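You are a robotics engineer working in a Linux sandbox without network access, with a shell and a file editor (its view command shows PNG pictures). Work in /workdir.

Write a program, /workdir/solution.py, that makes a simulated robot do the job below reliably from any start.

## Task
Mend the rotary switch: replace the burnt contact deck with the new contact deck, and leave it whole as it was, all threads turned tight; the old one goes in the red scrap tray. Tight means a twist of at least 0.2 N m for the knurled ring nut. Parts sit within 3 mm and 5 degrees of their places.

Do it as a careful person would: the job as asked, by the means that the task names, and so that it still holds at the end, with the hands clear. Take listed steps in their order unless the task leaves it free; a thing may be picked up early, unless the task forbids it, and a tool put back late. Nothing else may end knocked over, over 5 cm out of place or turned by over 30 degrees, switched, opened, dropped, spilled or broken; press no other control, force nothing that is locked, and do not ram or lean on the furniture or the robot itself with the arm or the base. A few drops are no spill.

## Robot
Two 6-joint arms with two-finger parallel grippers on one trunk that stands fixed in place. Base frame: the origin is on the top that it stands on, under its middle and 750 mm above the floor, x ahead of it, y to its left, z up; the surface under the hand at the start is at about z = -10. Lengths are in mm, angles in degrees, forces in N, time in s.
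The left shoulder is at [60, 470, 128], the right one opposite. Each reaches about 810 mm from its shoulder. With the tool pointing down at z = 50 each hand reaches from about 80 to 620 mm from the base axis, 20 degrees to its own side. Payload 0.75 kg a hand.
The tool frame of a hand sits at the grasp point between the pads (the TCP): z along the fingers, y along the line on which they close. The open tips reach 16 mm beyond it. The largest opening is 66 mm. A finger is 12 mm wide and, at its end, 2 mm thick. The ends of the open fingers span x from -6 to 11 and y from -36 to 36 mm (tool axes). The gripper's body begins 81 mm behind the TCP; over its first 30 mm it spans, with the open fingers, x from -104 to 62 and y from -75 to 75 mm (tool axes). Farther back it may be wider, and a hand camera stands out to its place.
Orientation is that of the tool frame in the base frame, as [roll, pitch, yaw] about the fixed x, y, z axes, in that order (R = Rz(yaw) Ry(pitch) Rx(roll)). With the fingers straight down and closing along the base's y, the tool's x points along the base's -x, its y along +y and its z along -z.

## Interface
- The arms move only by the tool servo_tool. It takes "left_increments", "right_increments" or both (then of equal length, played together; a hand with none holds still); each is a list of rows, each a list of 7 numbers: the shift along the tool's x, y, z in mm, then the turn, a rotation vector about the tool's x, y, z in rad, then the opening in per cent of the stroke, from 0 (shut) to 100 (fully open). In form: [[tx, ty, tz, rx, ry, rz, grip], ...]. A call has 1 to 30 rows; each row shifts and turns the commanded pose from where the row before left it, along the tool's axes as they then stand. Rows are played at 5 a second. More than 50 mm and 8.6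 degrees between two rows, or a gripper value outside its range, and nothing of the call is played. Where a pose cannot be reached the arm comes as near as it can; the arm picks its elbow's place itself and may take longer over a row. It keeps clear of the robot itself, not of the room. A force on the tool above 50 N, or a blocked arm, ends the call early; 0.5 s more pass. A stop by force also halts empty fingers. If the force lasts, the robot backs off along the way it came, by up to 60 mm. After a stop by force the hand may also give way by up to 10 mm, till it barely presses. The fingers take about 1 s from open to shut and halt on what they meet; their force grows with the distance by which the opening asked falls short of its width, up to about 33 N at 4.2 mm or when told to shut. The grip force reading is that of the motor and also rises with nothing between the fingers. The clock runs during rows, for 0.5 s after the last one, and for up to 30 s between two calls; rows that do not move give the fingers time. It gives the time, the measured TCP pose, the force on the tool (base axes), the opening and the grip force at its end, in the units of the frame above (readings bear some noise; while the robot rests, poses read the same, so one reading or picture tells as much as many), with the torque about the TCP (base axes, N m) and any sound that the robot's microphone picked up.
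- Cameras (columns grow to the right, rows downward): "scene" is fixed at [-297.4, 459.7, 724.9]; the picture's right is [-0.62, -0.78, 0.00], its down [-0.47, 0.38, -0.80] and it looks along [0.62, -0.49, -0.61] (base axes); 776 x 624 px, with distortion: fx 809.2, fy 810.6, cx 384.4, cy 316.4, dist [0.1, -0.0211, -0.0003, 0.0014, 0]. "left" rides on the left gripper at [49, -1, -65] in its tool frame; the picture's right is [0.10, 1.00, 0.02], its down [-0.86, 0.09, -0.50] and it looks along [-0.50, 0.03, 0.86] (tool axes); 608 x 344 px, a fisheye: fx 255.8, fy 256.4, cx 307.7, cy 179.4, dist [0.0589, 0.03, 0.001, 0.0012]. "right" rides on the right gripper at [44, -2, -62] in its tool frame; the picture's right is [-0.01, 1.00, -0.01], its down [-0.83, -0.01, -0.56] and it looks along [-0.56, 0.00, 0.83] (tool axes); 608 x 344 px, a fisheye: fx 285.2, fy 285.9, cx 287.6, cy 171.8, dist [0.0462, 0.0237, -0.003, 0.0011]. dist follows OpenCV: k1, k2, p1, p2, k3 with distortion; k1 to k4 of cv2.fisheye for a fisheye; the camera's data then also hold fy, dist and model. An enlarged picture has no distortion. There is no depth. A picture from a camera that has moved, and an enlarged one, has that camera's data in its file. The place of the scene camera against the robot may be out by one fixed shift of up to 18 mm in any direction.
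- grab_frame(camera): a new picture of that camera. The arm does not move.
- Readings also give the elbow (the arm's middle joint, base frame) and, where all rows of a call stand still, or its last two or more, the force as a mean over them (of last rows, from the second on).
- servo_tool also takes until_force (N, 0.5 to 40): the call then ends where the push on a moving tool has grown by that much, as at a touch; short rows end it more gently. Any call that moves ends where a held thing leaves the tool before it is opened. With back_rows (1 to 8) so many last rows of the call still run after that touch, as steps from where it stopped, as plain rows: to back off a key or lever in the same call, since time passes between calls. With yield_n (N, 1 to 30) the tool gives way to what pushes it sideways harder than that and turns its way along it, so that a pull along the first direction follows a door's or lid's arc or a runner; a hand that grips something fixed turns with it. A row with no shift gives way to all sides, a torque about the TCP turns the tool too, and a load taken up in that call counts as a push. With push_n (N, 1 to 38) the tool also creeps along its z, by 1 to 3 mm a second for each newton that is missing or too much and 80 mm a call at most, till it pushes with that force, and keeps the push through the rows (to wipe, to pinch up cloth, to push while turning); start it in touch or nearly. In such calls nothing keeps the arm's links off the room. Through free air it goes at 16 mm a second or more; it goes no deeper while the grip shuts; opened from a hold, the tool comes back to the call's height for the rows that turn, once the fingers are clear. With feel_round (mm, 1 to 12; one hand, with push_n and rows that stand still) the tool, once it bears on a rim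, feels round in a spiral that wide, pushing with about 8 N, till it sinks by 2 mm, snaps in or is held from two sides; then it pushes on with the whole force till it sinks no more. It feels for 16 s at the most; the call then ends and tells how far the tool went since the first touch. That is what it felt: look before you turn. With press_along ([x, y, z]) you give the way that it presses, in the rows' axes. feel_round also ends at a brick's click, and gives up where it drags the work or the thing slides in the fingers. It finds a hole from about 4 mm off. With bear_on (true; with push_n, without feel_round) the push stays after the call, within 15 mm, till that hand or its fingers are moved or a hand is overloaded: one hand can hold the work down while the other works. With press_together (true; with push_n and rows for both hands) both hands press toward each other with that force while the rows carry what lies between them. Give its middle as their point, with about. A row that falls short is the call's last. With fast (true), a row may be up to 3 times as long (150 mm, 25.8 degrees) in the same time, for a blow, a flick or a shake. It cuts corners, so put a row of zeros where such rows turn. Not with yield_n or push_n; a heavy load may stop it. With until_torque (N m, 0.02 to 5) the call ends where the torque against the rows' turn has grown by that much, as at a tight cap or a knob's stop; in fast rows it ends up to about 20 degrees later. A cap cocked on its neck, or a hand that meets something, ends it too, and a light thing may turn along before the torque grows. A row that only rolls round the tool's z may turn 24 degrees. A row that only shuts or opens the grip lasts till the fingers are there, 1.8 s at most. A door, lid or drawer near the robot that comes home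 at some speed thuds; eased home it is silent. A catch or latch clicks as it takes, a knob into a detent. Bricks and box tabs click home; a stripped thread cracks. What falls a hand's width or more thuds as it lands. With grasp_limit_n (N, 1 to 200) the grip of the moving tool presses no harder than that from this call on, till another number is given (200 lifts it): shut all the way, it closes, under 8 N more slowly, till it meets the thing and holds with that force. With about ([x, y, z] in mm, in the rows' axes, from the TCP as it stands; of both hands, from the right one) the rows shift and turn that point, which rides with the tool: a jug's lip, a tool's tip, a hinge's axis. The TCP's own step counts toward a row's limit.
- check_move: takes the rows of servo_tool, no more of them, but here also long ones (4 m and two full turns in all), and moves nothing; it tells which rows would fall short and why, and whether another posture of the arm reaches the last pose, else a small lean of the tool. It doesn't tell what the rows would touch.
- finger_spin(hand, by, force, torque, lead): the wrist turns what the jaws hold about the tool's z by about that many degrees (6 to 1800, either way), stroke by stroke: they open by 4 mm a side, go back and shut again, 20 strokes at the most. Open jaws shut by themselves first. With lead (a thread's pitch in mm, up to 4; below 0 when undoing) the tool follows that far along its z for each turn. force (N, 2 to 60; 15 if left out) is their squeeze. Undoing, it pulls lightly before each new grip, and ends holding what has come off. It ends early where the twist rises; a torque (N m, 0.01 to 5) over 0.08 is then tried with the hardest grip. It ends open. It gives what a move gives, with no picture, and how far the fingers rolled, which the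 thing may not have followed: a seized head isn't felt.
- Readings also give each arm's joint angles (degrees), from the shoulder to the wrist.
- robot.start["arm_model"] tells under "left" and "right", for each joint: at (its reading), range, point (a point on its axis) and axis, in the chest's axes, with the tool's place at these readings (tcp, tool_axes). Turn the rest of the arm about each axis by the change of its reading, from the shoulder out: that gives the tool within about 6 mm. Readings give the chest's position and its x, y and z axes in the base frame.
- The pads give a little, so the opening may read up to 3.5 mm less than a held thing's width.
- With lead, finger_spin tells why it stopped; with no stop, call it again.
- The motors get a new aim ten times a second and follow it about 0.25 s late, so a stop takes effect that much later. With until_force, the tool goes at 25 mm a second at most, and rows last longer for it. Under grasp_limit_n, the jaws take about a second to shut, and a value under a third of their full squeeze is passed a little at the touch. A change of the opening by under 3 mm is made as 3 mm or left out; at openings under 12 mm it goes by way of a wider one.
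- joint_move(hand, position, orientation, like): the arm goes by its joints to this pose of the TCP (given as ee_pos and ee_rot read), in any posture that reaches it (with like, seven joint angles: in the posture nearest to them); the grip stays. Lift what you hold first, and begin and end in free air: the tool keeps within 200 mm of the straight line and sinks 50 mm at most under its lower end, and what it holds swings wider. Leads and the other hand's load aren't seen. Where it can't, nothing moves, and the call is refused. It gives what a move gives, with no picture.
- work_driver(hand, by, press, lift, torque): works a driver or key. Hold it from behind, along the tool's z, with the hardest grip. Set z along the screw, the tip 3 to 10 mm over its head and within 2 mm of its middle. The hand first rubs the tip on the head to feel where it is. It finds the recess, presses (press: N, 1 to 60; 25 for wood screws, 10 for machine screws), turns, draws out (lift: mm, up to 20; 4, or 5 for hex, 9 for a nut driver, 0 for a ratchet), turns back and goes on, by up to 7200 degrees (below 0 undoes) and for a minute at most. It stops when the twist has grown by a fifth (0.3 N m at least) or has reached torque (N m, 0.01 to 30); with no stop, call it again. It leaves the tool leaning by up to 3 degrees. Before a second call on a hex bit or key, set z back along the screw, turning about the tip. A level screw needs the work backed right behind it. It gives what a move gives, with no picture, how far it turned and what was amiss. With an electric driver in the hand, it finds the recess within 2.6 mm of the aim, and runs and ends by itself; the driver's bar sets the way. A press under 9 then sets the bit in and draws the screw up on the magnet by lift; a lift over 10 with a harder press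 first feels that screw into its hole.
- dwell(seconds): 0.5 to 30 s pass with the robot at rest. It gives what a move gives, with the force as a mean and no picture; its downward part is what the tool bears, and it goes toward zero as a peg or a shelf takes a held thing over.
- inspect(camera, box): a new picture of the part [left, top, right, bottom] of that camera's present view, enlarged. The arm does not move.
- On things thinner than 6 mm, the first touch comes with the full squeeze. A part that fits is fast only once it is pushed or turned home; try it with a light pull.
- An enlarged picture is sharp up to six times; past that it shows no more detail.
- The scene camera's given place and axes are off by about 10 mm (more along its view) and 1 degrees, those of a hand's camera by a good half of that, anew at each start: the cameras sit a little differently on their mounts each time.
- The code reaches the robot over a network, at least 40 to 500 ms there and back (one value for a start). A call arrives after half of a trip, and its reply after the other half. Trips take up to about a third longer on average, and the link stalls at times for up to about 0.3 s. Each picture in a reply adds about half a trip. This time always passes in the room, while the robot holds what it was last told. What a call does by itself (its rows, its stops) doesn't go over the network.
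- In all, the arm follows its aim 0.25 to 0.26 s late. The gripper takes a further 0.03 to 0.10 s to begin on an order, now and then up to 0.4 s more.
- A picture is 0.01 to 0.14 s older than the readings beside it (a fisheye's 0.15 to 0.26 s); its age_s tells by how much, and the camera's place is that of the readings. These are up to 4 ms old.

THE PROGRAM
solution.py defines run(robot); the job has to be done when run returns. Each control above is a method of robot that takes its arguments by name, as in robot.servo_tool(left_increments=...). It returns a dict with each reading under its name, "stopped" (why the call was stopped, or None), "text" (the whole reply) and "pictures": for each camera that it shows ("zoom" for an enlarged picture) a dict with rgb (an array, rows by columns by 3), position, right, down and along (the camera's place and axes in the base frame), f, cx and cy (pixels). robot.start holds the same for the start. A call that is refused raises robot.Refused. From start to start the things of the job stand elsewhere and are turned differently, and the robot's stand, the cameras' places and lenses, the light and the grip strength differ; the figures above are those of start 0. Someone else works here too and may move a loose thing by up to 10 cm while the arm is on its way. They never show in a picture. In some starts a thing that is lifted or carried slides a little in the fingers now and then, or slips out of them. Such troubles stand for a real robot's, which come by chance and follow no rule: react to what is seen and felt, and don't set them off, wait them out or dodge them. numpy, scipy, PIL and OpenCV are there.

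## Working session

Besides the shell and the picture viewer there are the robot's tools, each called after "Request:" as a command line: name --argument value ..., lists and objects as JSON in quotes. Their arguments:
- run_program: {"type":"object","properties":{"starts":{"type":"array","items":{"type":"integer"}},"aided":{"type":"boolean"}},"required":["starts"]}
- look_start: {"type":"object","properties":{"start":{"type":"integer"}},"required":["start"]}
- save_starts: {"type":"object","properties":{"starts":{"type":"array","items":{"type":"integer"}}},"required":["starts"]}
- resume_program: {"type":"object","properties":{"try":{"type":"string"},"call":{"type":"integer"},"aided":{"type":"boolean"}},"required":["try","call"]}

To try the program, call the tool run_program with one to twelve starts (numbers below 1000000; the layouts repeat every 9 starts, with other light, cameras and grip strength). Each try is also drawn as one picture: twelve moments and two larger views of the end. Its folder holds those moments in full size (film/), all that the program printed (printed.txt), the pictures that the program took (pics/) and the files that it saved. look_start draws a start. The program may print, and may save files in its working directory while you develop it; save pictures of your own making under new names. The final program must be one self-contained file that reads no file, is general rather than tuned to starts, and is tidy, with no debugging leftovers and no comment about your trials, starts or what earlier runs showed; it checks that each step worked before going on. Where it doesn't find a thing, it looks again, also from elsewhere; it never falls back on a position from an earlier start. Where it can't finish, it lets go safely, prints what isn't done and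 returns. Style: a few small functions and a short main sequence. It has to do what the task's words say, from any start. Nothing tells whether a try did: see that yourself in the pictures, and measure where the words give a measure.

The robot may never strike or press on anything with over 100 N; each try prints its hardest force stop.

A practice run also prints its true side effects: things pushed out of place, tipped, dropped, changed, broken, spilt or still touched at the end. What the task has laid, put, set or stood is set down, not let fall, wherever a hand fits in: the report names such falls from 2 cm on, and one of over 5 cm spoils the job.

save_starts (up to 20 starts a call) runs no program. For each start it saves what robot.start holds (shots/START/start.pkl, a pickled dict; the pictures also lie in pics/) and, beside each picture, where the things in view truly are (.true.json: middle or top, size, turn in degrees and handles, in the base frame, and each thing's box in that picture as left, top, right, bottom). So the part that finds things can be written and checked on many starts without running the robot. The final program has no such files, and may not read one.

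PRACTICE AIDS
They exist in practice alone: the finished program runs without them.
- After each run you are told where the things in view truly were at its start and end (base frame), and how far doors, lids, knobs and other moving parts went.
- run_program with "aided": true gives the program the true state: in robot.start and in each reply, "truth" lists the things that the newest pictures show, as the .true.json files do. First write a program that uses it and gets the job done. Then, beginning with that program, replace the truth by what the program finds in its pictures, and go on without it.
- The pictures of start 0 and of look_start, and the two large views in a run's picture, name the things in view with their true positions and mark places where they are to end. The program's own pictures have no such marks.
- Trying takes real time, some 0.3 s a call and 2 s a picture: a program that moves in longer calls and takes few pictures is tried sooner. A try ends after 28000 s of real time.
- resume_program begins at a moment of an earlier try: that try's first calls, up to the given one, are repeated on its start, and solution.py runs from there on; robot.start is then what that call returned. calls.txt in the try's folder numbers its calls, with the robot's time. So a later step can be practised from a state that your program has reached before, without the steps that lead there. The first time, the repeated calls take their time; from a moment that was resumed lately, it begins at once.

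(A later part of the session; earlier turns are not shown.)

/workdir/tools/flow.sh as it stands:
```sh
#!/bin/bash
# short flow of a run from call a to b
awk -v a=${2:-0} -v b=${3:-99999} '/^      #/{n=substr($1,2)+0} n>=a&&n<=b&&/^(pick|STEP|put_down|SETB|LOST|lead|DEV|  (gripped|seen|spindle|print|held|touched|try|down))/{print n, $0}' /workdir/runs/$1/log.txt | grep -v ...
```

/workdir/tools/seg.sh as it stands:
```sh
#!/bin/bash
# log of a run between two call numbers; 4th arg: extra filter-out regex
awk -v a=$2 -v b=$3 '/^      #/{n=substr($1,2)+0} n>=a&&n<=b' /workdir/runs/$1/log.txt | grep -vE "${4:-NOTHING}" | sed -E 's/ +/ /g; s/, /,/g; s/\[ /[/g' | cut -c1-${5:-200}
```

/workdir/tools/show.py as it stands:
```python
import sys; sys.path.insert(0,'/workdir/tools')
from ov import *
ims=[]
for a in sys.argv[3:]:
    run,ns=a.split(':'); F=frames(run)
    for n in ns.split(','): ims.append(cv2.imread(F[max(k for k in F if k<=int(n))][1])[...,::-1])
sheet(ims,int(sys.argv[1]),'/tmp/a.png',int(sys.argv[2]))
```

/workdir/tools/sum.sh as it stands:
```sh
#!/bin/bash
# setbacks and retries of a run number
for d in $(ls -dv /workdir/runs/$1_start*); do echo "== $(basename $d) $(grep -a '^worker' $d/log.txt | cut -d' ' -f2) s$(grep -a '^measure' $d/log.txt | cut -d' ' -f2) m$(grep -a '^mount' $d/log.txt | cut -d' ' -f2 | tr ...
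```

Request:
run_program --starts '[130,131,132,133,134,135,136,137,138,139,140,141]' --aided true

```text
start 130: the program ran to its end; ended at 889 s after 700 calls; force stops 0; side effects: none; picture: runs/055_start130/film.png
truly, at the start (base frame, mm): new contact deck middle [176.0, -25.0, 2.0], turned -53.0 degrees; scale plate middle [240.0, 93.0, 66.0], turned -76.0 degrees; knurled ring nut middle [240.0, 93.0, 77.0], turned 163.0 degrees; pointer knob middle [240.0, 94.0, 97.0], turned -76.0 degrees; burnt contact deck middle [240.0, 93.0, 54.0], turned -76.0 degrees; red scrap tray top [369.0, -160.0, -2.0], turned -91.0 degrees; switch leaflet middle [440.0, 226.0, 132.0], turned -71.0 degrees; red scrap tray middle [369.0, -160.0, 5.0], turned -91.0 degrees
truly, at the end (base frame, mm): new contact deck middle [240.0, 94.0, 54.0], turned -75.0 degrees; scale plate middle [239.0, 94.0, 66.0], turned -74.0 degrees; knurled ring nut middle [240.0, 93.0, 76.0], turned 144.0 degrees; pointer knob middle [240.0, 94.0, 97.0], turned -76.0 degrees; burnt contact deck middle [368.0, -170.0, 6.0], turned 177.0 degrees; red scrap tray top [369.0, -160.0, -2.0], turned -91.0 degrees; switch leaflet middle [440.0, 226.0, 132.0], turned -71.0 degrees; red scrap tray middle [369.0, -160.0, 5.0], turned -91.0 degrees
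The ring nut took a twist of 0.60 N m.
The switch is mended.

start 131: the program ran to its end; ended at 964 s after 734 calls; force stops 0; side effects: none; picture: runs/055_start131/film.png
truly, at the start (base frame, mm): new contact deck middle [133.0, -4.0, 2.0], turned -87.0 degrees; scale plate middle [298.0, 71.0, 64.0], turned -86.0 degrees; knurled ring nut middle [298.0, 71.0, 75.0], turned -127.0 degrees; pointer knob middle [298.0, 71.0, 94.0], turned -86.0 degrees; burnt contact deck middle [298.0, 71.0, 52.0], turned -86.0 degrees; red scrap tray top [392.0, -260.0, -2.0], turned -68.0 degrees; switch leaflet middle [498.0, 184.0, 132.0], turned -69.0 degrees; red scrap tray middle [392.0, -260.0, 5.0], turned -68.0 degrees
truly, at the end (base frame, mm): new contact deck middle [297.0, 72.0, 52.0], turned -85.0 degrees; scale plate middle [297.0, 71.0, 64.0], turned -86.0 degrees; knurled ring nut middle [298.0, 71.0, 74.0], turned -49.0 degrees; pointer knob middle [298.0, 71.0, 94.0], turned -86.0 degrees; burnt contact deck middle [384.0, -263.0, 6.0], turned -160.0 degrees; red scrap tray top [392.0, -260.0, -2.0], turned -68.0 degrees; red scrap tray middle [392.0, -260.0, 5.0], turned -68.0 degrees; switch leaflet middle [498.0, 184.0, 132.0], turned -69.0 degrees
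The ring nut took a twist of 0.32 N m.
The switch is mended.

start 132: the program ran to its end; ended at 1104 s after 730 calls; force stops 0; side effects: none; picture: runs/055_start132/film.png
truly, at the start (base frame, mm): new contact deck middle [200.0, -138.0, 4.0], turned -80.0 degrees; scale plate middle [310.0, 11.0, 64.0], turned -101.0 degrees; knurled ring nut middle [310.0, 11.0, 73.0], turned 38.0 degrees; pointer knob middle [311.0, 11.0, 93.0], turned -101.0 degrees; burnt contact deck middle [310.0, 11.0, 52.0], turned -101.0 degrees; red scrap tray top [435.0, -273.0, 0.0], turned -128.0 degrees; switch leaflet middle [477.0, 76.0, 134.0], turned -100.0 degrees; red scrap tray middle [435.0, -273.0, 8.0], turned -128.0 degrees
truly, at the end (base frame, mm): new contact deck middle [311.0, 10.0, 52.0], turned -102.0 degrees; scale plate middle [311.0, 10.0, 64.0], turned -102.0 degrees; knurled ring nut middle [310.0, 11.0, 73.0], turned -163.0 degrees; pointer knob middle [311.0, 11.0, 93.0], turned -101.0 degrees; burnt contact deck middle [438.0, -275.0, 8.0], turned 142.0 degrees; red scrap tray top [435.0, -273.0, 0.0], turned -128.0 degrees; red scrap tray middle [435.0, -273.0, 8.0], turned -128.0 degrees; switch leaflet middle [477.0, 76.0, 134.0], turned -100.0 degrees
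The ring nut took a twist of 0.42 N m.
The switch is mended.

start 133: the program ran to its end; ended at 1036 s after 740 calls; force stops 0; side effects: none; picture: runs/055_start133/film.png
truly, at the start (base frame, mm): new contact deck middle [119.0, -58.0, 4.0], turned -100.0 degrees; scale plate middle [326.0, 17.0, 65.0], turned -100.0 degrees; knurled ring nut middle [326.0, 17.0, 76.0], turned 168.0 degrees; pointer knob middle [327.0, 17.0, 94.0], turned -100.0 degrees; burnt contact deck middle [326.0, 17.0, 53.0], turned -100.0 degrees; red scrap tray top [364.0, -237.0, 0.0], turned -105.0 degrees; switch leaflet middle [506.0, 65.0, 134.0], turned -98.0 degrees; red scrap tray middle [364.0, -237.0, 8.0], turned -105.0 degrees
truly, at the end (base frame, mm): new contact deck middle [326.0, 17.0, 53.0], turned -98.0 degrees; scale plate middle [326.0, 18.0, 65.0], turned -98.0 degrees; knurled ring nut middle [326.0, 17.0, 74.0], turned -96.0 degrees; pointer knob middle [327.0, 17.0, 94.0], turned -100.0 degrees; burnt contact deck middle [360.0, -240.0, 8.0], turned 164.0 degrees; red scrap tray top [364.0, -237.0, 0.0], turned -105.0 degrees; red scrap tray middle [364.0, -237.0, 8.0], turned -105.0 degrees; switch leaflet middle [506.0, 65.0, 134.0], turned -98.0 degrees
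Setback in trying to put on the scale plate: the hand doesn't get over the scale plate.
The ring nut took a twist of 0.39 N m.
The switch is mended.

start 134: the program ran to its end; ended at 966 s after 699 calls; force stops 0; side effects: none; picture: runs/055_start134/film.png
truly, at the start (base frame, mm): new contact deck middle [248.0, -45.0, 1.0], turned -114.0 degrees; scale plate middle [292.0, 84.0, 61.0], turned -87.0 degrees; knurled ring nut middle [292.0, 84.0, 72.0], turned -58.0 degrees; pointer knob middle [293.0, 84.0, 90.0], turned -87.0 degrees; burnt contact deck middle [292.0, 84.0, 49.0], turned -87.0 degrees; red scrap tray top [411.0, -163.0, -3.0], turned -88.0 degrees; switch leaflet middle [485.0, 187.0, 122.0], turned -78.0 degrees; red scrap tray middle [411.0, -163.0, 5.0], turned -88.0 degrees
truly, at the end (base frame, mm): new contact deck middle [292.0, 84.0, 49.0], turned -87.0 degrees; scale plate middle [292.0, 84.0, 61.0], turned -86.0 degrees; knurled ring nut middle [292.0, 84.0, 70.0], turned -25.0 degrees; pointer knob middle [293.0, 84.0, 90.0], turned -87.0 degrees; burnt contact deck middle [410.0, -158.0, 5.0], turned -177.0 degrees; red scrap tray top [411.0, -163.0, -3.0], turned -88.0 degrees; red scrap tray middle [411.0, -163.0, 5.0], turned -88.0 degrees; switch leaflet middle [485.0, 187.0, 122.0], turned -78.0 degrees
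The ring nut took a twist of 0.40 N m.
The switch is mended.

start 135: the program ran to its end; ended at 920 s after 711 calls; force stops 0; side effects: none; picture: runs/055_start135/film.png
truly, at the start (base frame, mm): new contact deck middle [193.0, -26.0, -2.0], turned -24.0 degrees; scale plate middle [300.0, 106.0, 60.0], turned -82.0 degrees; knurled ring nut middle [300.0, 106.0, 71.0], turned -3.0 degrees; pointer knob middle [301.0, 106.0, 90.0], turned -82.0 degrees; burnt contact deck middle [300.0, 106.0, 48.0], turned -82.0 degrees; red scrap tray top [287.0, -186.0, -6.0], turned -86.0 degrees; switch leaflet middle [494.0, 223.0, 114.0], turned -85.0 degrees; red scrap tray middle [287.0, -186.0, 1.0], turned -86.0 degrees
truly, at the end (base frame, mm): new contact deck middle [301.0, 106.0, 48.0], turned -82.0 degrees; scale plate middle [301.0, 106.0, 60.0], turned -82.0 degrees; knurled ring nut middle [300.0, 106.0, 69.0], turned 72.0 degrees; pointer knob middle [301.0, 106.0, 90.0], turned -82.0 degrees; burnt contact deck middle [287.0, -185.0, 2.0], turned -176.0 degrees; red scrap tray top [287.0, -186.0, -6.0], turned -86.0 degrees; red scrap tray middle [287.0, -186.0, 1.0], turned -86.0 degrees; switch leaflet middle [494.0, 223.0, 114.0], turned -85.0 degrees
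The ring nut took a twist of 0.62 N m.
The switch is mended.

start 136: the program ran to its end; ended at 1037 s after 706 calls; force stops 0; side effects: none; picture: runs/055_start136/film.png
truly, at the start (base frame, mm): new contact deck middle [185.0, -53.0, 2.0], turned -48.0 degrees; scale plate middle [296.0, 90.0, 61.0], turned -84.0 degrees; knurled ring nut middle [296.0, 90.0, 72.0], turned -5.0 degrees; pointer knob middle [297.0, 90.0, 90.0], turned -84.0 degrees; burnt contact deck middle [296.0, 90.0, 50.0], turned -84.0 degrees; red scrap tray top [277.0, -198.0, -2.0], turned -100.0 degrees; red scrap tray middle [277.0, -198.0, 6.0], turned -100.0 degrees; switch leaflet middle [552.0, 61.0, 122.0], turned -89.0 degrees
truly, at the end (base frame, mm): new contact deck middle [295.0, 89.0, 50.0], turned -85.0 degrees; scale plate middle [295.0, 89.0, 61.0], turned -84.0 degrees; knurled ring nut middle [296.0, 90.0, 71.0], turned -42.0 degrees; pointer knob middle [297.0, 90.0, 90.0], turned -84.0 degrees; burnt contact deck middle [275.0, -197.0, 5.0], turned 170.0 degrees; red scrap tray top [277.0, -198.0, -2.0], turned -100.0 degrees; red scrap tray middle [277.0, -198.0, 6.0], turned -100.0 degrees; switch leaflet middle [552.0, 61.0, 122.0], turned -89.0 degrees
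The ring nut took a twist of 0.59 N m.
The switch is mended.

start 137: the program ran to its end; ended at 1000 s after 687 calls; force stops 0; side effects: none; picture: runs/055_start137/film.png
truly, at the start (base frame, mm): new contact deck middle [242.0, -172.0, -1.0], turned -74.0 degrees; scale plate middle [307.0, -19.0, 60.0], turned -104.0 degrees; knurled ring nut middle [307.0, -19.0, 70.0], turned -162.0 degrees; pointer knob middle [308.0, -19.0, 89.0], turned -104.0 degrees; burnt contact deck middle [307.0, -19.0, 48.0], turned -104.0 degrees; red scrap tray top [246.0, -361.0, -5.0], turned -79.0 degrees; red scrap tray middle [246.0, -361.0, 2.0], turned -79.0 degrees
truly, at the end (base frame, mm): new contact deck middle [307.0, -19.0, 48.0], turned -104.0 degrees; scale plate middle [307.0, -19.0, 60.0], turned -102.0 degrees; knurled ring nut middle [307.0, -19.0, 69.0], turned -2.0 degrees; pointer knob middle [308.0, -19.0, 89.0], turned -104.0 degrees; burnt contact deck middle [240.0, -359.0, 3.0], turned -169.0 degrees; red scrap tray top [246.0, -361.0, -5.0], turned -79.0 degrees; red scrap tray middle [246.0, -361.0, 2.0], turned -79.0 degrees; switch leaflet middle [533.0, 47.0, 132.0], turned -95.0 degrees
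The ring nut took a twist of 0.42 N m.
The switch is mended.

start 138: the simulator could not run this start; take another

start 139: the program ran to its end; ended at 1025 s after 697 calls; force stops 0; side effects: none; picture: runs/055_start139/film.png
truly, at the start (base frame, mm): new contact deck middle [176.0, -25.0, 2.0], turned -53.0 degrees; scale plate middle [240.0, 93.0, 66.0], turned -76.0 degrees; knurled ring nut middle [240.0, 93.0, 77.0], turned 163.0 degrees; pointer knob middle [240.0, 94.0, 97.0], turned -76.0 degrees; burnt contact deck middle [240.0, 93.0, 54.0], turned -76.0 degrees; red scrap tray top [369.0, -160.0, -2.0], turned -91.0 degrees; red scrap tray middle [369.0, -160.0, 5.0], turned -91.0 degrees; switch leaflet middle [440.0, 226.0, 132.0], turned -71.0 degrees
truly, at the end (base frame, mm): new contact deck middle [239.0, 93.0, 54.0], turned -76.0 degrees; scale plate middle [239.0, 93.0, 66.0], turned -77.0 degrees; knurled ring nut middle [240.0, 93.0, 76.0], turned 139.0 degrees; pointer knob middle [240.0, 94.0, 97.0], turned -77.0 degrees; burnt contact deck middle [367.0, -169.0, 6.0], turned 177.0 degrees; red scrap tray top [369.0, -160.0, -2.0], turned -91.0 degrees; switch leaflet middle [440.0, 226.0, 132.0], turned -71.0 degrees; red scrap tray middle [369.0, -160.0, 5.0], turned -91.0 degrees
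The ring nut took a twist of 0.44 N m.
The switch is mended.

start 140: the program ran to its end; ended at 941 s after 715 calls; force stops 0; side effects: none; picture: runs/055_start140/film.png
truly, at the start (base frame, mm): new contact deck middle [133.0, -4.0, 2.0], turned -87.0 degrees; scale plate middle [298.0, 71.0, 64.0], turned -86.0 degrees; knurled ring nut middle [298.0, 71.0, 75.0], turned -127.0 degrees; pointer knob middle [298.0, 71.0, 94.0], turned -86.0 degrees; burnt contact deck middle [298.0, 71.0, 52.0], turned -86.0 degrees; red scrap tray top [392.0, -260.0, -2.0], turned -68.0 degrees; switch leaflet middle [498.0, 184.0, 132.0], turned -69.0 degrees; red scrap tray middle [392.0, -260.0, 5.0], turned -68.0 degrees
truly, at the end (base frame, mm): new contact deck middle [298.0, 71.0, 52.0], turned -87.0 degrees; scale plate middle [298.0, 71.0, 64.0], turned -87.0 degrees; knurled ring nut middle [298.0, 71.0, 74.0], turned -38.0 degrees; pointer knob middle [298.0, 71.0, 94.0], turned -87.0 degrees; burnt contact deck middle [383.0, -262.0, 6.0], turned -159.0 degrees; red scrap tray top [392.0, -260.0, -2.0], turned -68.0 degrees; red scrap tray middle [392.0, -260.0, 5.0], turned -68.0 degrees; switch leaflet middle [498.0, 184.0, 132.0], turned -69.0 degrees
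The ring nut took a twist of 0.39 N m.
The switch is mended.

start 141: the program ran to its end; ended at 973 s after 738 calls; force stops 0; side effects: none; picture: runs/055_start141/film.png
truly, at the start (base frame, mm): new contact deck middle [200.0, -138.0, 4.0], turned -80.0 degrees; scale plate middle [310.0, 11.0, 64.0], turned -101.0 degrees; knurled ring nut middle [310.0, 11.0, 73.0], turned 38.0 degrees; pointer knob middle [311.0, 11.0, 93.0], turned -101.0 degrees; burnt contact deck middle [310.0, 11.0, 52.0], turned -101.0 degrees; red scrap tray top [435.0, -273.0, 0.0], turned -128.0 degrees; switch leaflet middle [477.0, 76.0, 134.0], turned -100.0 degrees; red scrap tray middle [435.0, -273.0, 8.0], turned -128.0 degrees
truly, at the end (base frame, mm): new contact deck middle [311.0, 11.0, 52.0], turned -101.0 degrees; scale plate middle [310.0, 11.0, 64.0], turned -102.0 degrees; knurled ring nut middle [310.0, 11.0, 73.0], turned -162.0 degrees; pointer knob middle [311.0, 11.0, 93.0], turned -101.0 degrees; burnt contact deck middle [440.0, -272.0, 8.0], turned 142.0 degrees; red scrap tray top [435.0, -273.0, 0.0], turned -128.0 degrees; red scrap tray middle [435.0, -273.0, 8.0], turned -128.0 degrees; switch leaflet middle [477.0, 76.0, 134.0], turned -100.0 degrees
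The ring nut took a twist of 0.47 N m.
The switch is mended.
```

```bash
cd /workdir; ls runs/055_start138 2>&1 | head -5; tail -3 runs/055_start138/log.txt 2>/dev/null| cut -c1-200; tools/sum.sh 055 2>/dev/null; grep -aE "ramp|tight|stroke" runs/055_start131/log.txt | tail -32 | awk '{printf "%s %s; ",$1,$2}'
```

```text
0004.pkl
0007.pkl
0012.pkl
0015.pkl
0019.pkl
      #718 l t1133.1 n2 [297.7, 15.4, 90.4] [178.7, -4.3, -85.9] F [-10.6, 17.1, -3.4] M [-0.32, -0.06, 0.04] w 40.9
     glide [-0.04  0.3  -0.67 -0.07  0.27 -0.  ] miss [ 0.52 -0.31  0.44 -0.11  0.06  0.1 ] [-0.05  0.15 -0.16  0.13  0.01 -0.19] lead [-0.03 -0.2  -0.17  0.16  0.04 -0.95  0.13  1.14  0.55  0.11  0.2
      #719 l t1134.6 n1 [296.9, 15.5, 90.5] [178.4, -4.3, -86.0] F [-7.5, 12.3, -0.1] M [-0.04, 0.06, 0.04] w 24.9
== 055_start130 left s1.06 m0.98 1.0   tight 0.66 0.06 0.36 tries 4 snap 27.3
== 055_start131 left s1.03 m0.98 0.98   tight 0.38 0.06 0.32 tries 4 snap 24.8
== 055_start132 left s0.98 m0.98 0.93   tight 0.47 0.05 0.36 tries 4 snap 34.7
== 055_start133 left s1.0 m0.99 0.98   tight 0.43 0.04 0.36 tries 4 snap 18.6
#472 put_on scale plate | SETBACK the hand doesn't get over the scale plate
== 055_start134 left s0.99 m0.97 0.99   tight 0.42 0.02 0.36 tries 4 snap 26.4
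== 055_start135 left s1.03 m0.92 0.99   tight 0.68 0.05 0.36 tries 4 snap 29.1
== 055_start136 left s0.99 m1.0 1.0   tight 0.63 0.03 0.36 tries 4 snap 11.8
== 055_start137 right s1.01 m0.98 0.98   tight 0.47 0.05 0.36 tries 4 snap 15.0
== 055_start138 left s1.01 m1.0 1.0  tries 3 snap 
#321 scrap burnt deck | SETBACK the burnt deck doesn't come off
#544 put_on scale plate | SETBACK the scale plate has slid in the fingers
== 055_start139 left s1.06 m0.98 0.98   tight 0.5 0.06 0.36 tries 4 snap 24.1
== 055_start140 left s1.03 m0.98 1.0   tight 0.43 0.04 0.36 tries 4 snap 22.4
== 055_start141 left s0.98 m0.99 0.99   tight 0.5 0.03 0.36 tries 4 snap 18.8
stroke -0.06; stroke -0.05; stroke -0.01; stroke -0.01; stroke -0.0; stroke 0.01; stroke 0.05; stroke -0.03; stroke 0.0; stroke 0.09; stroke 0.05; stroke 0.08; stroke 0.09; stroke 0.05; ramp 0.42; ramp 0.34; ramp 0.3; ramp 0.18; ramp 0.15; ramp 0.09; ramp -0.04; ramp -0.01; ramp 0.08; ramp 0.32; ramp 0.38; tight 0.38; 
```

```bash
cd /workdir && ls runs/055_start138 | grep -v pkl | tr '\n' ' '; tools/flow.sh 055_start138 300 720 "seen|print" | tail -42; tools/seg.sh 055_start138 660 720 "glide|creep" 170 | tail -42
```

```text
log.txt pics printed.txt solution.py state_0.bin state_140.bin state_253.bin state_299.bin state_321.bin state_374.bin state_499.bin state_544.bin state_619.bin state_95.bin trace.bin 364 touched at [-0.09 2.9 5.4 -0.1 -0.1 0.0]
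374 STEP put_on new deck
374 pick right new deck 90.0 20.0 1.61 [107.1 -16.1 -0.5 0.2 -0.1 -72.9]
395 gripped 48.7 50.46 [-0.1 1.5 -1.6 -0.3 -0.2 -0.0]
398 held new deck 0.93 moved [0.0 0.1 0.1 0.1 0.3 0.1] in tool [0.1 -0.0 18.2] w 48.7
398 put_down right new deck [179.99 32.0 0.1 0.2 0.3 -74.8] 0.39
403 held new deck 0.93 moved [-0. -0. -0. 0. 0.0 0. ] in tool [0.2 -0.0 18.2] w 48.7
417 touched at [-4.06 4.9 -2.3 0.6 1. -0.0]
430 pick left new deck -0.0 0.0 0.1 [183.69 37.2 -2.1 1.4 0.7 -74.9]
447 gripped 43.8 44.97 [-0.9 -0.5 0.1 -0.3 -0.1 -0.0]
450 held new deck 0.89 moved [0.6 0.0 0.3 0.4 -0.2 0.1] in tool [0.4 0.0 19.2] w 43.8
455 held new deck 0.92 moved [0.0 -0. -0.0 -0.0 -0.0 0.0] in tool [0.4 0.0 19.3] w 43.8
462 held new deck 0.91 moved [-0.0 0. 0.0 0.0 0.0 -0.0] in tool [0.4 0.0 19.3] w 43.8
465 try 0 [0. 0.] [0.2 0.01 88.1 -0.0 -0.1 -0.1 ]
486 down [1.38 0.6 51.3 -0.2 -0.1 0.1 ] 49.0 [-0.7 -0.9 11.7]
499 spindle new deck 0.8 [0.06 -0.1 0.5 0.1 -0.2 -0.4]
499 STEP put_on scale plate
505 pick left scale plate -0.0 0.0 0.11 [333.1 225.2 2.9 -0.0 -0.1 -43.7]
521 gripped 53.1 54.49 [0.0 -2.5 0.1 0.2 -0.1 -0.2]
524 held scale plate 0.79 moved [0.2 -0.0 -7.0 -0.4 -0. -0.2] in tool [1.7 -0.0 23.2] w 52.8
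524 put_down left scale plate [333.18 225.2 2.9 -0.0 -0.1 -43.7] 0.13
527 held scale plate 0.98 moved [0.1 -0.0 -0.1 -0.0 0.0 -0.0] in tool [1.6 -0.1 23.3] w 52.8
539 touched at [-2.07 0.8 -3.6 0.0 0.1 0.2 ]
544 SETBACK the scale plate has slid in the fingers
544 STEP put_on scale plate
555 pick left scale plate -0.0 0.0 0.11 [332.2 227.2 -0.6 0.0 0.0 -43.5]
573 gripped 53.1 54.49 [-0.2 -2.6 0.5 0.1 0.0 0.3]
576 held scale plate 0.81 moved [-0.0 -0.0 -1. 0.1 -0.5 -0.0] in tool [1.7 -0.0 17.5] w 52.8
581 held scale plate 0.87 moved [-0.1 0.0 0.4 0.1 0.4 -0.1] in tool [1.9 -0. 17.1] w 52.8
588 held scale plate 0.86 moved [0.0 0.0 0. -0.0 0.0 0.0] in tool [1.9 0. 17.1] w 52.8
592 try 0 [0. 0.] [0.22 -0.1 87.8 0.0 -0.1 0.0]
606 down [0.1 0.35 65.3 0.1 -0.1 0.2] 64.1 [6.3 -8. 15.8]
619 spindle scale plate 0.74 [0.0 -0.0 0.1 0.1 -0.2 -0.4]
619 STEP screw_on ring nut
623 pick left ring nut 30.0 0.0 0.16 [192.0 142.8 -0.1 -0.2 0.5 -104.6]
641 gripped 26.1 27.17 [0.0 -6.2 2.3 0.5 0.1 0.1]
644 held ring nut 0.97 moved [0.6 0.5 -0. -0.2 0.1 0. ] in tool [1.2 0.1 18.3] w 26.1
649 held ring nut 0.97 moved [0.0 0.3 -0.3 0.3 -0.0 -0. ] in tool [0.9 0.0 18.7] w 26.1
656 held ring nut 0.97 moved [0.0 0.1 -0.0 0.2 -0.0 -0. ] in tool [0.8 0.0 18.8] w 26.1
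660 try 0 [0. 0.] [-0.33 -0.1 86.3 -0.0 -0.0 0.2]
668 down [-0.53 0.4 76.7 0.1 -0.1 0.2] 78.8 [4.9 -7.9 13.6]
679 spindle ring nut 0.66 [-0.5 -1.0 6.9 0.3 0.0 0.1]
 #691 l t1073.5 n1 [298.9,13.7,90.1] [-176.0,2.4,131.6] F [-10.4,17.7,-0.1] M [-0.3,-0.18,0.07] w 25.8
 ramp 0.05
 #692 l t1074.7 n1 [298.8,13.6,90.1] [-176.1,2.6,128.6] F [-4.3,7.1,0.0] M [0.33,0.08,0.03] w 25.8
 ramp 0.04
 #693 l t1076.0 n1 [298.6,13.5,90.0] [-176.3,2.8,125.8] F [-9.8,17.1,0.0] M [-0.25,-0.06,0.08] w 25.8
 ramp 0.07
 #694 l t1077.1 n1 [298.5,13.4,90.0] [-176.5,2.9,122.5] F [-5.7,7.5,0.5] M [0.33,0.02,0.02] w 25.8
 ramp 0.03
 #695 l t1078.2 n1 [298.0,13.1,89.9] [-176.6,3.1,119.5] F [-4.0,6.1,0.8] M [0.31,0.05,0.06] w 25.8
 ramp 0.07
 #696 l t1079.3 n1 [297.9,13.0,89.9] [-176.8,3.3,116.5] F [0.5,-2.0,2.9] M [0.37,-0.03,0.05] w 25.8
 ramp 0.06
 #697 l t1080.4 n1 [297.7,13.0,89.9] [-176.9,3.4,113.5] F [-0.9,-0.3,4.6] M [-0.06,-0.28,0.04] w 25.8
 ramp 0.02
 #698 l t1081.5 n1 [297.5,12.9,89.9] [-177.1,3.6,110.6] F [0.2,-1.8,6.2] M [-0.04,-0.24,0.06] w 25.8
 ramp 0.04
 #699 l t1082.8 n1 [297.6,12.7,90.2] [-177.3,3.7,107.6] F [-3.2,3.8,2.2] M [0.0,-0.39,0.09] w 25.8
 ramp 0.06
 #700 l t1083.9 n1 [297.4,12.6,90.2] [-177.5,3.9,104.7] F [0.5,-1.7,5.4] M [-0.14,-0.33,0.08] w 25.8
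 ramp 0.05
 #701 l t1085.2 n1 [298.1,11.5,88.8] [-177.7,4.3,104.4] F [4.3,-8.3,4.7] M [0.26,0.24,0.02] w 40.6
 #702 l t1087.7 n8 [298.3,11.8,88.8] [178.4,-4.5,-85.9] F [2.4,-5.1,2.9] M [0.22,0.2,0.0] w 40.6
 #703 l t1089.0 n2 [297.6,15.6,89.5] [178.8,-4.4,-85.5] F [10.0,-19.4,0.4] M [0.23,0.2,-0.04] w 40.6
 #704 l t1090.5 n1 [296.4,15.5,89.2] [178.7,-4.4,-85.6] F [9.4,-18.3,0.4] M [0.23,0.19,-0.03] w 26.4
 #705 l t1098.3 n26 [296.7,16.0,88.9] [175.7,-1.9,-35.1] F [-0.7,-2.2,-6.3] M [0.32,0.04,0.11] w 26.4
 stroke 0.12 26.4 [-0.79 -1.56 90.77]
 #706 l t1099.6 n1 [297.1,16.5,89.2] [175.8,-1.9,-35.2] F [1.5,-4.3,-4.4] M [-0.24,-0.17,0.0] w 40.6
 #707 l t1103.3 n14 [297.2,16.9,90.6] [178.8,-4.3,-86.1] F [0.0,0.6,-4.7] M [-0.12,-0.19,-0.03] w 40.6
 #708 l t1104.6 n2 [298.1,14.9,91.1] [178.6,-4.5,-85.9] F [-9.6,17.1,-2.7] M [-0.28,-0.19,0.02] w 40.6
 #709 l t1106.1 n1 [296.3,14.2,91.0] [178.3,-4.5,-86.0] F [-7.9,12.0,-0.8] M [0.14,0.05,0.01] w 26.4
 #710 l t1112.2 n26 [297.9,14.8,90.0] [175.8,-1.3,-35.7] F [-3.3,5.6,2.8] M [0.76,-0.07,0.05] w 26.1
 stroke 0.06 26.1 [0.1 -0.11 91.87]
 #711 l t1113.5 n1 [298.7,14.1,90.2] [175.7,-1.5,-35.9] F [-2.3,4.4,1.3] M [0.22,0.22,-0.02] w 40.3
 #712 l t1117.4 n14 [298.7,13.2,90.1] [178.5,-4.5,-85.8] F [-0.4,0.2,1.4] M [0.18,0.06,-0.07] w 40.3
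 #713 l t1118.7 n2 [297.9,14.7,89.3] [178.4,-4.4,-85.4] F [10.4,-18.9,1.1] M [0.33,0.1,-0.05] w 40.3
 #714 l t1120.2 n1 [296.6,14.3,89.4] [178.3,-4.4,-85.5] F [10.0,-18.0,0.2] M [0.21,0.28,-0.04] w 25.2
 #715 l t1126.7 n26 [297.5,15.3,89.1] [175.6,-1.9,-34.9] F [3.9,-7.2,-3.4] M [0.33,0.14,0.07] w 25.2
 stroke 0.09 25.2 [-0.3 -0.62 90.97]
 #716 l t1128.0 n1 [296.5,16.8,89.2] [175.8,-1.4,-35.5] F [-1.8,2.7,-6.6] M [-0.3,-0.11,0.04] w 40.9
 #717 l t1131.8 n14 [296.6,16.3,89.2] [178.5,-4.3,-86.0] F [3.6,-6.9,-3.3] M [-0.13,-0.05,0.05] w 40.9
 #718 l t1133.1 n2 [297.7,15.4,90.4] [178.7,-4.3,-85.9] F [-10.6,17.1,-3.4] M [-0.32,-0.06,0.04] w 40.9
 #719 l t1134.6 n1 [296.9,15.5,90.5] [178.4,-4.3,-86.0] F [-7.5,12.3,-0.1] M [-0.04,0.06,0.04] w 24.9
```

```bash
cd /workdir && cat runs/055_start138/printed.txt; ls -l --time-style=full-iso runs/055_start138/log.txt runs/055_start138/printed.txt runs/055_start138/0679.pkl runs/055_start139/log.txt runs/055_start137/log.txt | cut -c30-; tools/seg.sh 055_start138 310 322 "glide|creep|picture" 150; tools/flow.sh 055_start133 440 480 "print"
```

```text
Setback in trying to scrap the burnt deck: the burnt deck doesn't come off.
Setback in trying to put on the scale plate: the scale plate has slid in the fingers.
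62 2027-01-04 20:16:31.907771577 +0000 runs/055_start137/log.txt
97 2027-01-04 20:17:42.225497150 +0000 runs/055_start138/0679.pkl
96 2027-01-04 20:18:33.510274293 +0000 runs/055_start138/log.txt
62 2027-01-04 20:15:56.104280326 +0000 runs/055_start138/printed.txt
36 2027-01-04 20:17:13.011773079 +0000 runs/055_start139/log.txt
 switch 0.66 [0.22 -0.05 0.11 0.03 -0.22 0.13]
 #312 r t524.2 n2 [299.5,38.5,90.0] [-177.2,3.8,-100.2] F [-4.1,-9.9,0.7] M [-0.24,0.21,-0.01] w 66.1
 #313 r t525.6 n2 [299.5,38.1,86.6] [-177.6,3.2,-100.3] F [-10.8,-20.7,-3.8] M [0.26,-0.26,-0.01] w 66.1
 #314 r t526.7 n1 [299.7,38.1,86.6] [-177.7,3.3,-100.3] F [0.0,1.8,3.8] M [-0.33,0.01,-0.03] w 58.9
 #315 r t528.4 n4 [298.8,37.2,65.7] [-177.8,3.0,-100.2] F [1.5,2.7,5.3] M [-0.29,0.22,-0.01] w 58.9
 #316 r t530.4 n1 [298.4,35.8,62.7] [-177.7,2.4,-100.1] F [-1.6,-1.6,2.5] M [-0.44,-0.33,-0.05] w 44.7
 gripped 44.7 44.97 [-2.24 -0.19 -3.27 0.13 -0.59 0.1 ]
 #317 r t532.8 n7 [298.5,35.7,62.9] [-177.7,2.4,-100.1] F [-0.2,2.4,-10.6] M [-0.16,-0.23,-0.03] w 44.4
 #318 r t533.9 n1 [298.5,35.6,62.9] [-177.7,2.4,-100.1] F [-11.2,-21.8,-24.0] M [0.79,-0.6,-0.04] w 44.4
 #319 r t535.2 n2 [298.5,35.8,62.8] [-177.7,2.4,-100.1] F [10.0,20.6,4.8] M [-0.23,0.59,0.01] w 44.4
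 #320 r t536.5 n1 [298.3,34.9,60.7] [-177.7,2.1,-100.1] F [9.0,17.1,0.9] M [-0.29,0.22,0.0] w 58.6
 #321 r t538.9 n7 [298.3,34.0,101.3] [-177.7,2.0,-100.2] F [1.3,0.8,-6.9] M [0.29,-0.25,-0.01] w 58.6
SETBACK the burnt deck doesn't come off
STEP scrap burnt deck
440 pick left scale plate -0.0 0.0 0.11 [155.5 180.7 -0.6 0.1 0.0 -74.5]
446 seen scale plate 0.82 [0.9 0.7 -0.4 0.0 1.2 0.2]
446 seen more (0,) 0.82 [156.5 180.0 -1.1] 1.4
449 seen scale plate 0.75 [-0.6 -0.2 0.0 -2.5 -2.4 89.9]
449 seen more (0,) 0.75 [156.1 180.5 -1.0] 1.77
454 seen scale plate 0.73 [-1.1 -0.0 0.0 3.7 0.8 -90.1]
454 seen more (0,) 0.73 [155.0 180.1 -1.0] 2.2
461 seen scale plate 0.82 [0.7 1.0 -0.5 -1.5 1.6 90.0]
461 seen more (0,) 0.83 [156.3 179.7 -1.5 ] 1.18
466 seen scale plate 0.73 [-0.8 0.4 0.7 1.0 -2.1 -90.3]
466 seen more (0,) 0.73 [155.3 179.9 -0.7 ] 1.94
472 SETBACK the hand doesn't get over the scale plate
472 STEP put_on scale plate
```

Request:
run_program --starts '[138]' --aided true

```text
start 138: the program ran to its end; ended at 1223 s after 760 calls; force stops 0; side effects: none; picture: runs/056_start138/film.png
truly, at the start (base frame, mm): new contact deck middle [114.0, -14.0, 5.0], turned -70.0 degrees; scale plate middle [305.0, 25.0, 65.0], turned -102.0 degrees; knurled ring nut middle [305.0, 25.0, 75.0], turned 155.0 degrees; pointer knob middle [306.0, 25.0, 94.0], turned -102.0 degrees; burnt contact deck middle [305.0, 25.0, 54.0], turned -102.0 degrees; red scrap tray top [335.0, -136.0, 2.0], turned -99.0 degrees; red scrap tray middle [335.0, -136.0, 10.0], turned -99.0 degrees; switch leaflet middle [592.0, 64.0, 121.0], turned -100.0 degrees
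truly, at the end (base frame, mm): new contact deck middle [305.0, 24.0, 54.0], turned -102.0 degrees; scale plate middle [305.0, 25.0, 65.0], turned -103.0 degrees; knurled ring nut middle [305.0, 25.0, 75.0], turned 175.0 degrees; pointer knob middle [306.0, 25.0, 94.0], turned -102.0 degrees; burnt contact deck middle [339.0, -137.0, 9.0], turned 170.0 degrees; red scrap tray top [335.0, -136.0, 2.0], turned -99.0 degrees; red scrap tray middle [335.0, -136.0, 10.0], turned -99.0 degrees; switch leaflet middle [592.0, 64.0, 121.0], turned -100.0 degrees
Setback in trying to put on the new deck: the new deck calls for another grasp.
Setback in trying to put on the new deck: the new deck calls for another grasp.
The ring nut took a twist of 0.40 N m.
The switch is mended.
```

```bash
cd /workdir; cat src/d_search.py; sed -n '/^def plate_solids/,/^def nut/p' src/c_parts.py; python tools/show.py 3 520 055_start133:446,449,454; grep -a "seen scale plate" runs/04[3-7]*/log.txt runs/05[56]*/log.txt | awk '{v=$NF; if (v=="]") v=$(NF-1); gsub(/\]/,"",v); if (v>45||v<-45) print}' | cut -c1-130
```

```text
from c_parts import *


# ---------------------------------------------------------------- searching the table

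FAR = 580.0  # how far ahead the hands may go
CELL = 4.0
GRID = np.stack(np.meshgrid(np.arange(-60, 620, CELL), np.arange(-520, 521, CELL), 0.0, indexing="ij"), axis=-1)[:, :, 0]


def cells(points):
    """The index into GRID of the cells under these points."""
    return tuple(np.clip(np.round((points - GRID[0, 0])[..., :2] / CELL), 0, np.array(GRID.shape[:2]) - 1).astype(int).T)


def distances(mask):
    """How far each cell of a mask lies inside it, in mm."""
    return np.minimum(cv2.distanceTransform(mask.astype(np.uint8), cv2.DIST_L2, 5), 1000) * CELL


def bare_table(picture, likely=np.abs(GRID).max(axis=-1) < 330):
    """The cells of GRID in which the picture shows the bare table. Notes the table's colour in the picture."""
    pixels = picture.project(GRID)
    colours = picture.sample(pixels)
    light = np.log(colours + 8).mean(axis=-1)
    hue = np.log(colours + 8) - light[..., None]
    near = picture.shows(pixels) & (light > 3.8) & likely
    bare = picture.shows(pixels) & (norm(hue - np.median(hue[near], axis=0), axis=-1) < 0.11)
    bare &= np.abs(light - np.median(light[near])) < 0.5
    picture.backdrop = np.median(colours[bare], axis=0)
    return bare


def blobs(bare, radius, count=10):
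    """Spots where something of about this radius covers the table."""
    inner, outer = (cv2.GaussianBlur(bare.astype(np.float32), (0, 0), k * radius / CELL) for k in (0.4, 1.0))
    strength = outer - inner
    peaks = (strength == cv2.dilate(strength, np.ones((9, 9)))) & (strength > 0.05)
    return GRID[peaks][np.argsort(-strength[peaks])[:count]]


def match_near(picture, shape, guesses, reach, below=(), tilt=1.0):
    """Slide and fit a shape from each guessed pose; gives the best score, up to 1, and its pose."""
    def refine(T):
        axes = np.abs(T[:3, :3].T)
        doubt = np.r_[axes @ (10, 10, 4), axes @ (tilt, tilt, 15)]
        share, T = best(fit(picture, shape, start, doubt, below) for start in (T, slide(picture, shape, T, 8, below)[1]))
        match, without = slide(picture, shape, T, 1, below)[0], slide(picture, shape, T, 8, below, absent=True)[0]
        return (share + match) / 2 - 2 * max(0, without - match + 0.05), T

    slid = ranked(slide(picture, shape, T, reach, below) for T in guesses)
    fits = ranked(refine(T) for T in guesses[:1] + [T for _, T in slid[:int(6 + 2 * tilt)]])
    return best(fits + [refine(T @ spin(yaw)) for _, T in fits[:int(1 + tilt / 3)] for yaw in (0, 90, 180, 270)])


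def hunt(picture, shape):
    """Search the whole picture for a shape that stands on the table."""
    spots = blobs(bare_table(picture), shape.radius)
    return match_near(picture, shape, [pose(spot) @ spin(yaw) for spot in spots for yaw in range(0, 360, 20)], shape.radius)
def plate_solids():
    return [*holes(OCHRE), prism(block(27, 27), 0, 7.89, YELLOW), paint(disc(6.22), 7.89, OCHRE),
            *(paint(disc(2.41, pin, 16), 7.89, OCHRE) for pin in PINS)]


def nut_solids():
runs/044_start59/log.txt:  seen scale plate 0.89 [-2.25  0.96 -0.51 -0.96 -1.08 89.69]
runs/044_start60/log.txt:  seen scale plate 0.84 [ 0.98 -0.51 -0.09  1.1  -0.01 90.05]
runs/044_start60/log.txt:  seen scale plate 0.81 [   0.21    0.7    -0.36   -1.13   -0.51 -179.99]
runs/044_start60/log.txt:  seen scale plate 0.84 [ 0.19  0.71 -0.92  0.22  2.56 90.41]
runs/044_start61/log.txt:  seen scale plate 0.92 [-0.07 -0.13 -0.38  0.11 -0.14 -0.03]
runs/044_start62/log.txt:  seen scale plate -0.12 [ 0.  0.  0. -0. -0. 90.]
runs/044_start62/log.txt:  seen scale plate -1.19 [-28.46 -29.04  -0.12  -0.02   0.01  60.1 ]
runs/044_start62/log.txt:  seen scale plate 0.55 [-0.14 -0.01 -0.7  -0.52  1.08 89.66]
runs/044_start62/log.txt:  seen scale plate 0.94 [-1.53  0.95  0.44  0.93  0.63 -0.02]
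runs/044_start63/log.txt:  seen scale plate 0.82 [ 0.12 -0.23 -0.18  0.12 -0.54 -0.05]
runs/044_start64/log.txt:  seen scale plate 0.86 [ 0.71 -1.08 -1.3   0.43 -1.09 -1.51]
runs/044_start65/log.txt:  seen scale plate 0.85 [ 0.25  0.54 -0.59  0.45 -0.03 -0.21]
runs/044_start68/log.txt:  seen scale plate 0.87 [ 1.03  0.54 -0.02  0.01 -0.23 -0.02]
runs/045_start70/log.txt:  seen scale plate 0.93 [-0.17 -0.   -0.35  0.07 -0.28 -0.01]
runs/045_start71/log.txt:  seen scale plate 0.85 [-14.85 -47.1   -1.48   0.07   0.25  -2.74]
runs/045_start74/log.txt:  seen scale plate 0.94 [ 0.23  1.92 -2.16 -0.06 -0.24 -0.08]
runs/045_start77/log.txt:  seen scale plate 0.94 [-0.26 -0.15 -0.   -0.03 -0.2  -0.02]
runs/047_start1001/log.txt:  seen scale plate 0.94 [ 0.37  0.31  0.24  0.13  0.17 -0.03]
runs/047_start10010/log.txt:  seen scale plate 0.85 [ 1.51 -1.22 -1.49  0.62  0.19 -0.57]
runs/047_start11011/log.txt:  seen scale plate 0.85 [ 2.42 -0.67 -4.3   0.8  -0.5  -2.31]
runs/047_start3003/log.txt:  seen scale plate 0.89 [ 4.19  9.57 -2.7   0.22 -0.45 47.97]
runs/047_start4004/log.txt:  seen scale plate 0.87 [-0.35 -0.55 -1.67 -0.75  0.12 -2.04]
runs/047_start4004/log.txt:  seen scale plate 0.91 [ 1.63 -0.95 -0.28 -0.97 -0.43 -0.11]
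runs/047_start6006/log.txt:  seen scale plate 0.95 [-0.1  -0.58 -2.67 -1.06  1.07 -0.28]
runs/047_start8008/log.txt:  seen scale plate 0.83 [-0.21 -0.2  -0.07  0.44  0.11 89.96]
runs/047_start9009/log.txt:  seen scale plate 0.94 [-0.47 -0.75 -0.14  0.21  0.4  -0.03]
runs/047_start9009/log.txt:  seen scale plate 0.94 [-0.05 -0.02  0.03 -0.11 -0.07 -0.06]
runs/055_start131/log.txt:  seen scale plate 0.93 [ 1.14 -0.35 -1.89  0.55  0.29 -0.26]
runs/055_start131/log.txt:  seen scale plate 0.94 [ 0.07  0.08  0.22 -0.82  0.74 -0.08]
runs/055_start133/log.txt:  seen scale plate 0.75 [-0.61 -0.23  0.04 -2.53 -2.44 89.95]
runs/055_start133/log.txt:  seen scale plate 0.82 [ 0.77  1.07 -0.5  -1.55  1.61 90.02]
runs/055_start133/log.txt:  seen scale plate 0.75 [-0.73 -0.21  0.5  -0.98 -2.59 -0.09]
runs/055_start137/log.txt:  seen scale plate 0.87 [-1.21  0.9   0.27 -0.06 -0.47 -0.19]
runs/055_start138/log.txt:  seen scale plate 0.88 [-0.31 -0.74 -3.45  0.77 -4.28 -0.13]
runs/055_start140/log.txt:  seen scale plate 0.95 [ 0.04 -0.11  0.17 -0.13 -0.11 -0.01]
runs/056_start138/log.txt:  seen scale plate 0.86 [ 0.1   0.05  0.88 -0.31  2.59 -0.21]
```

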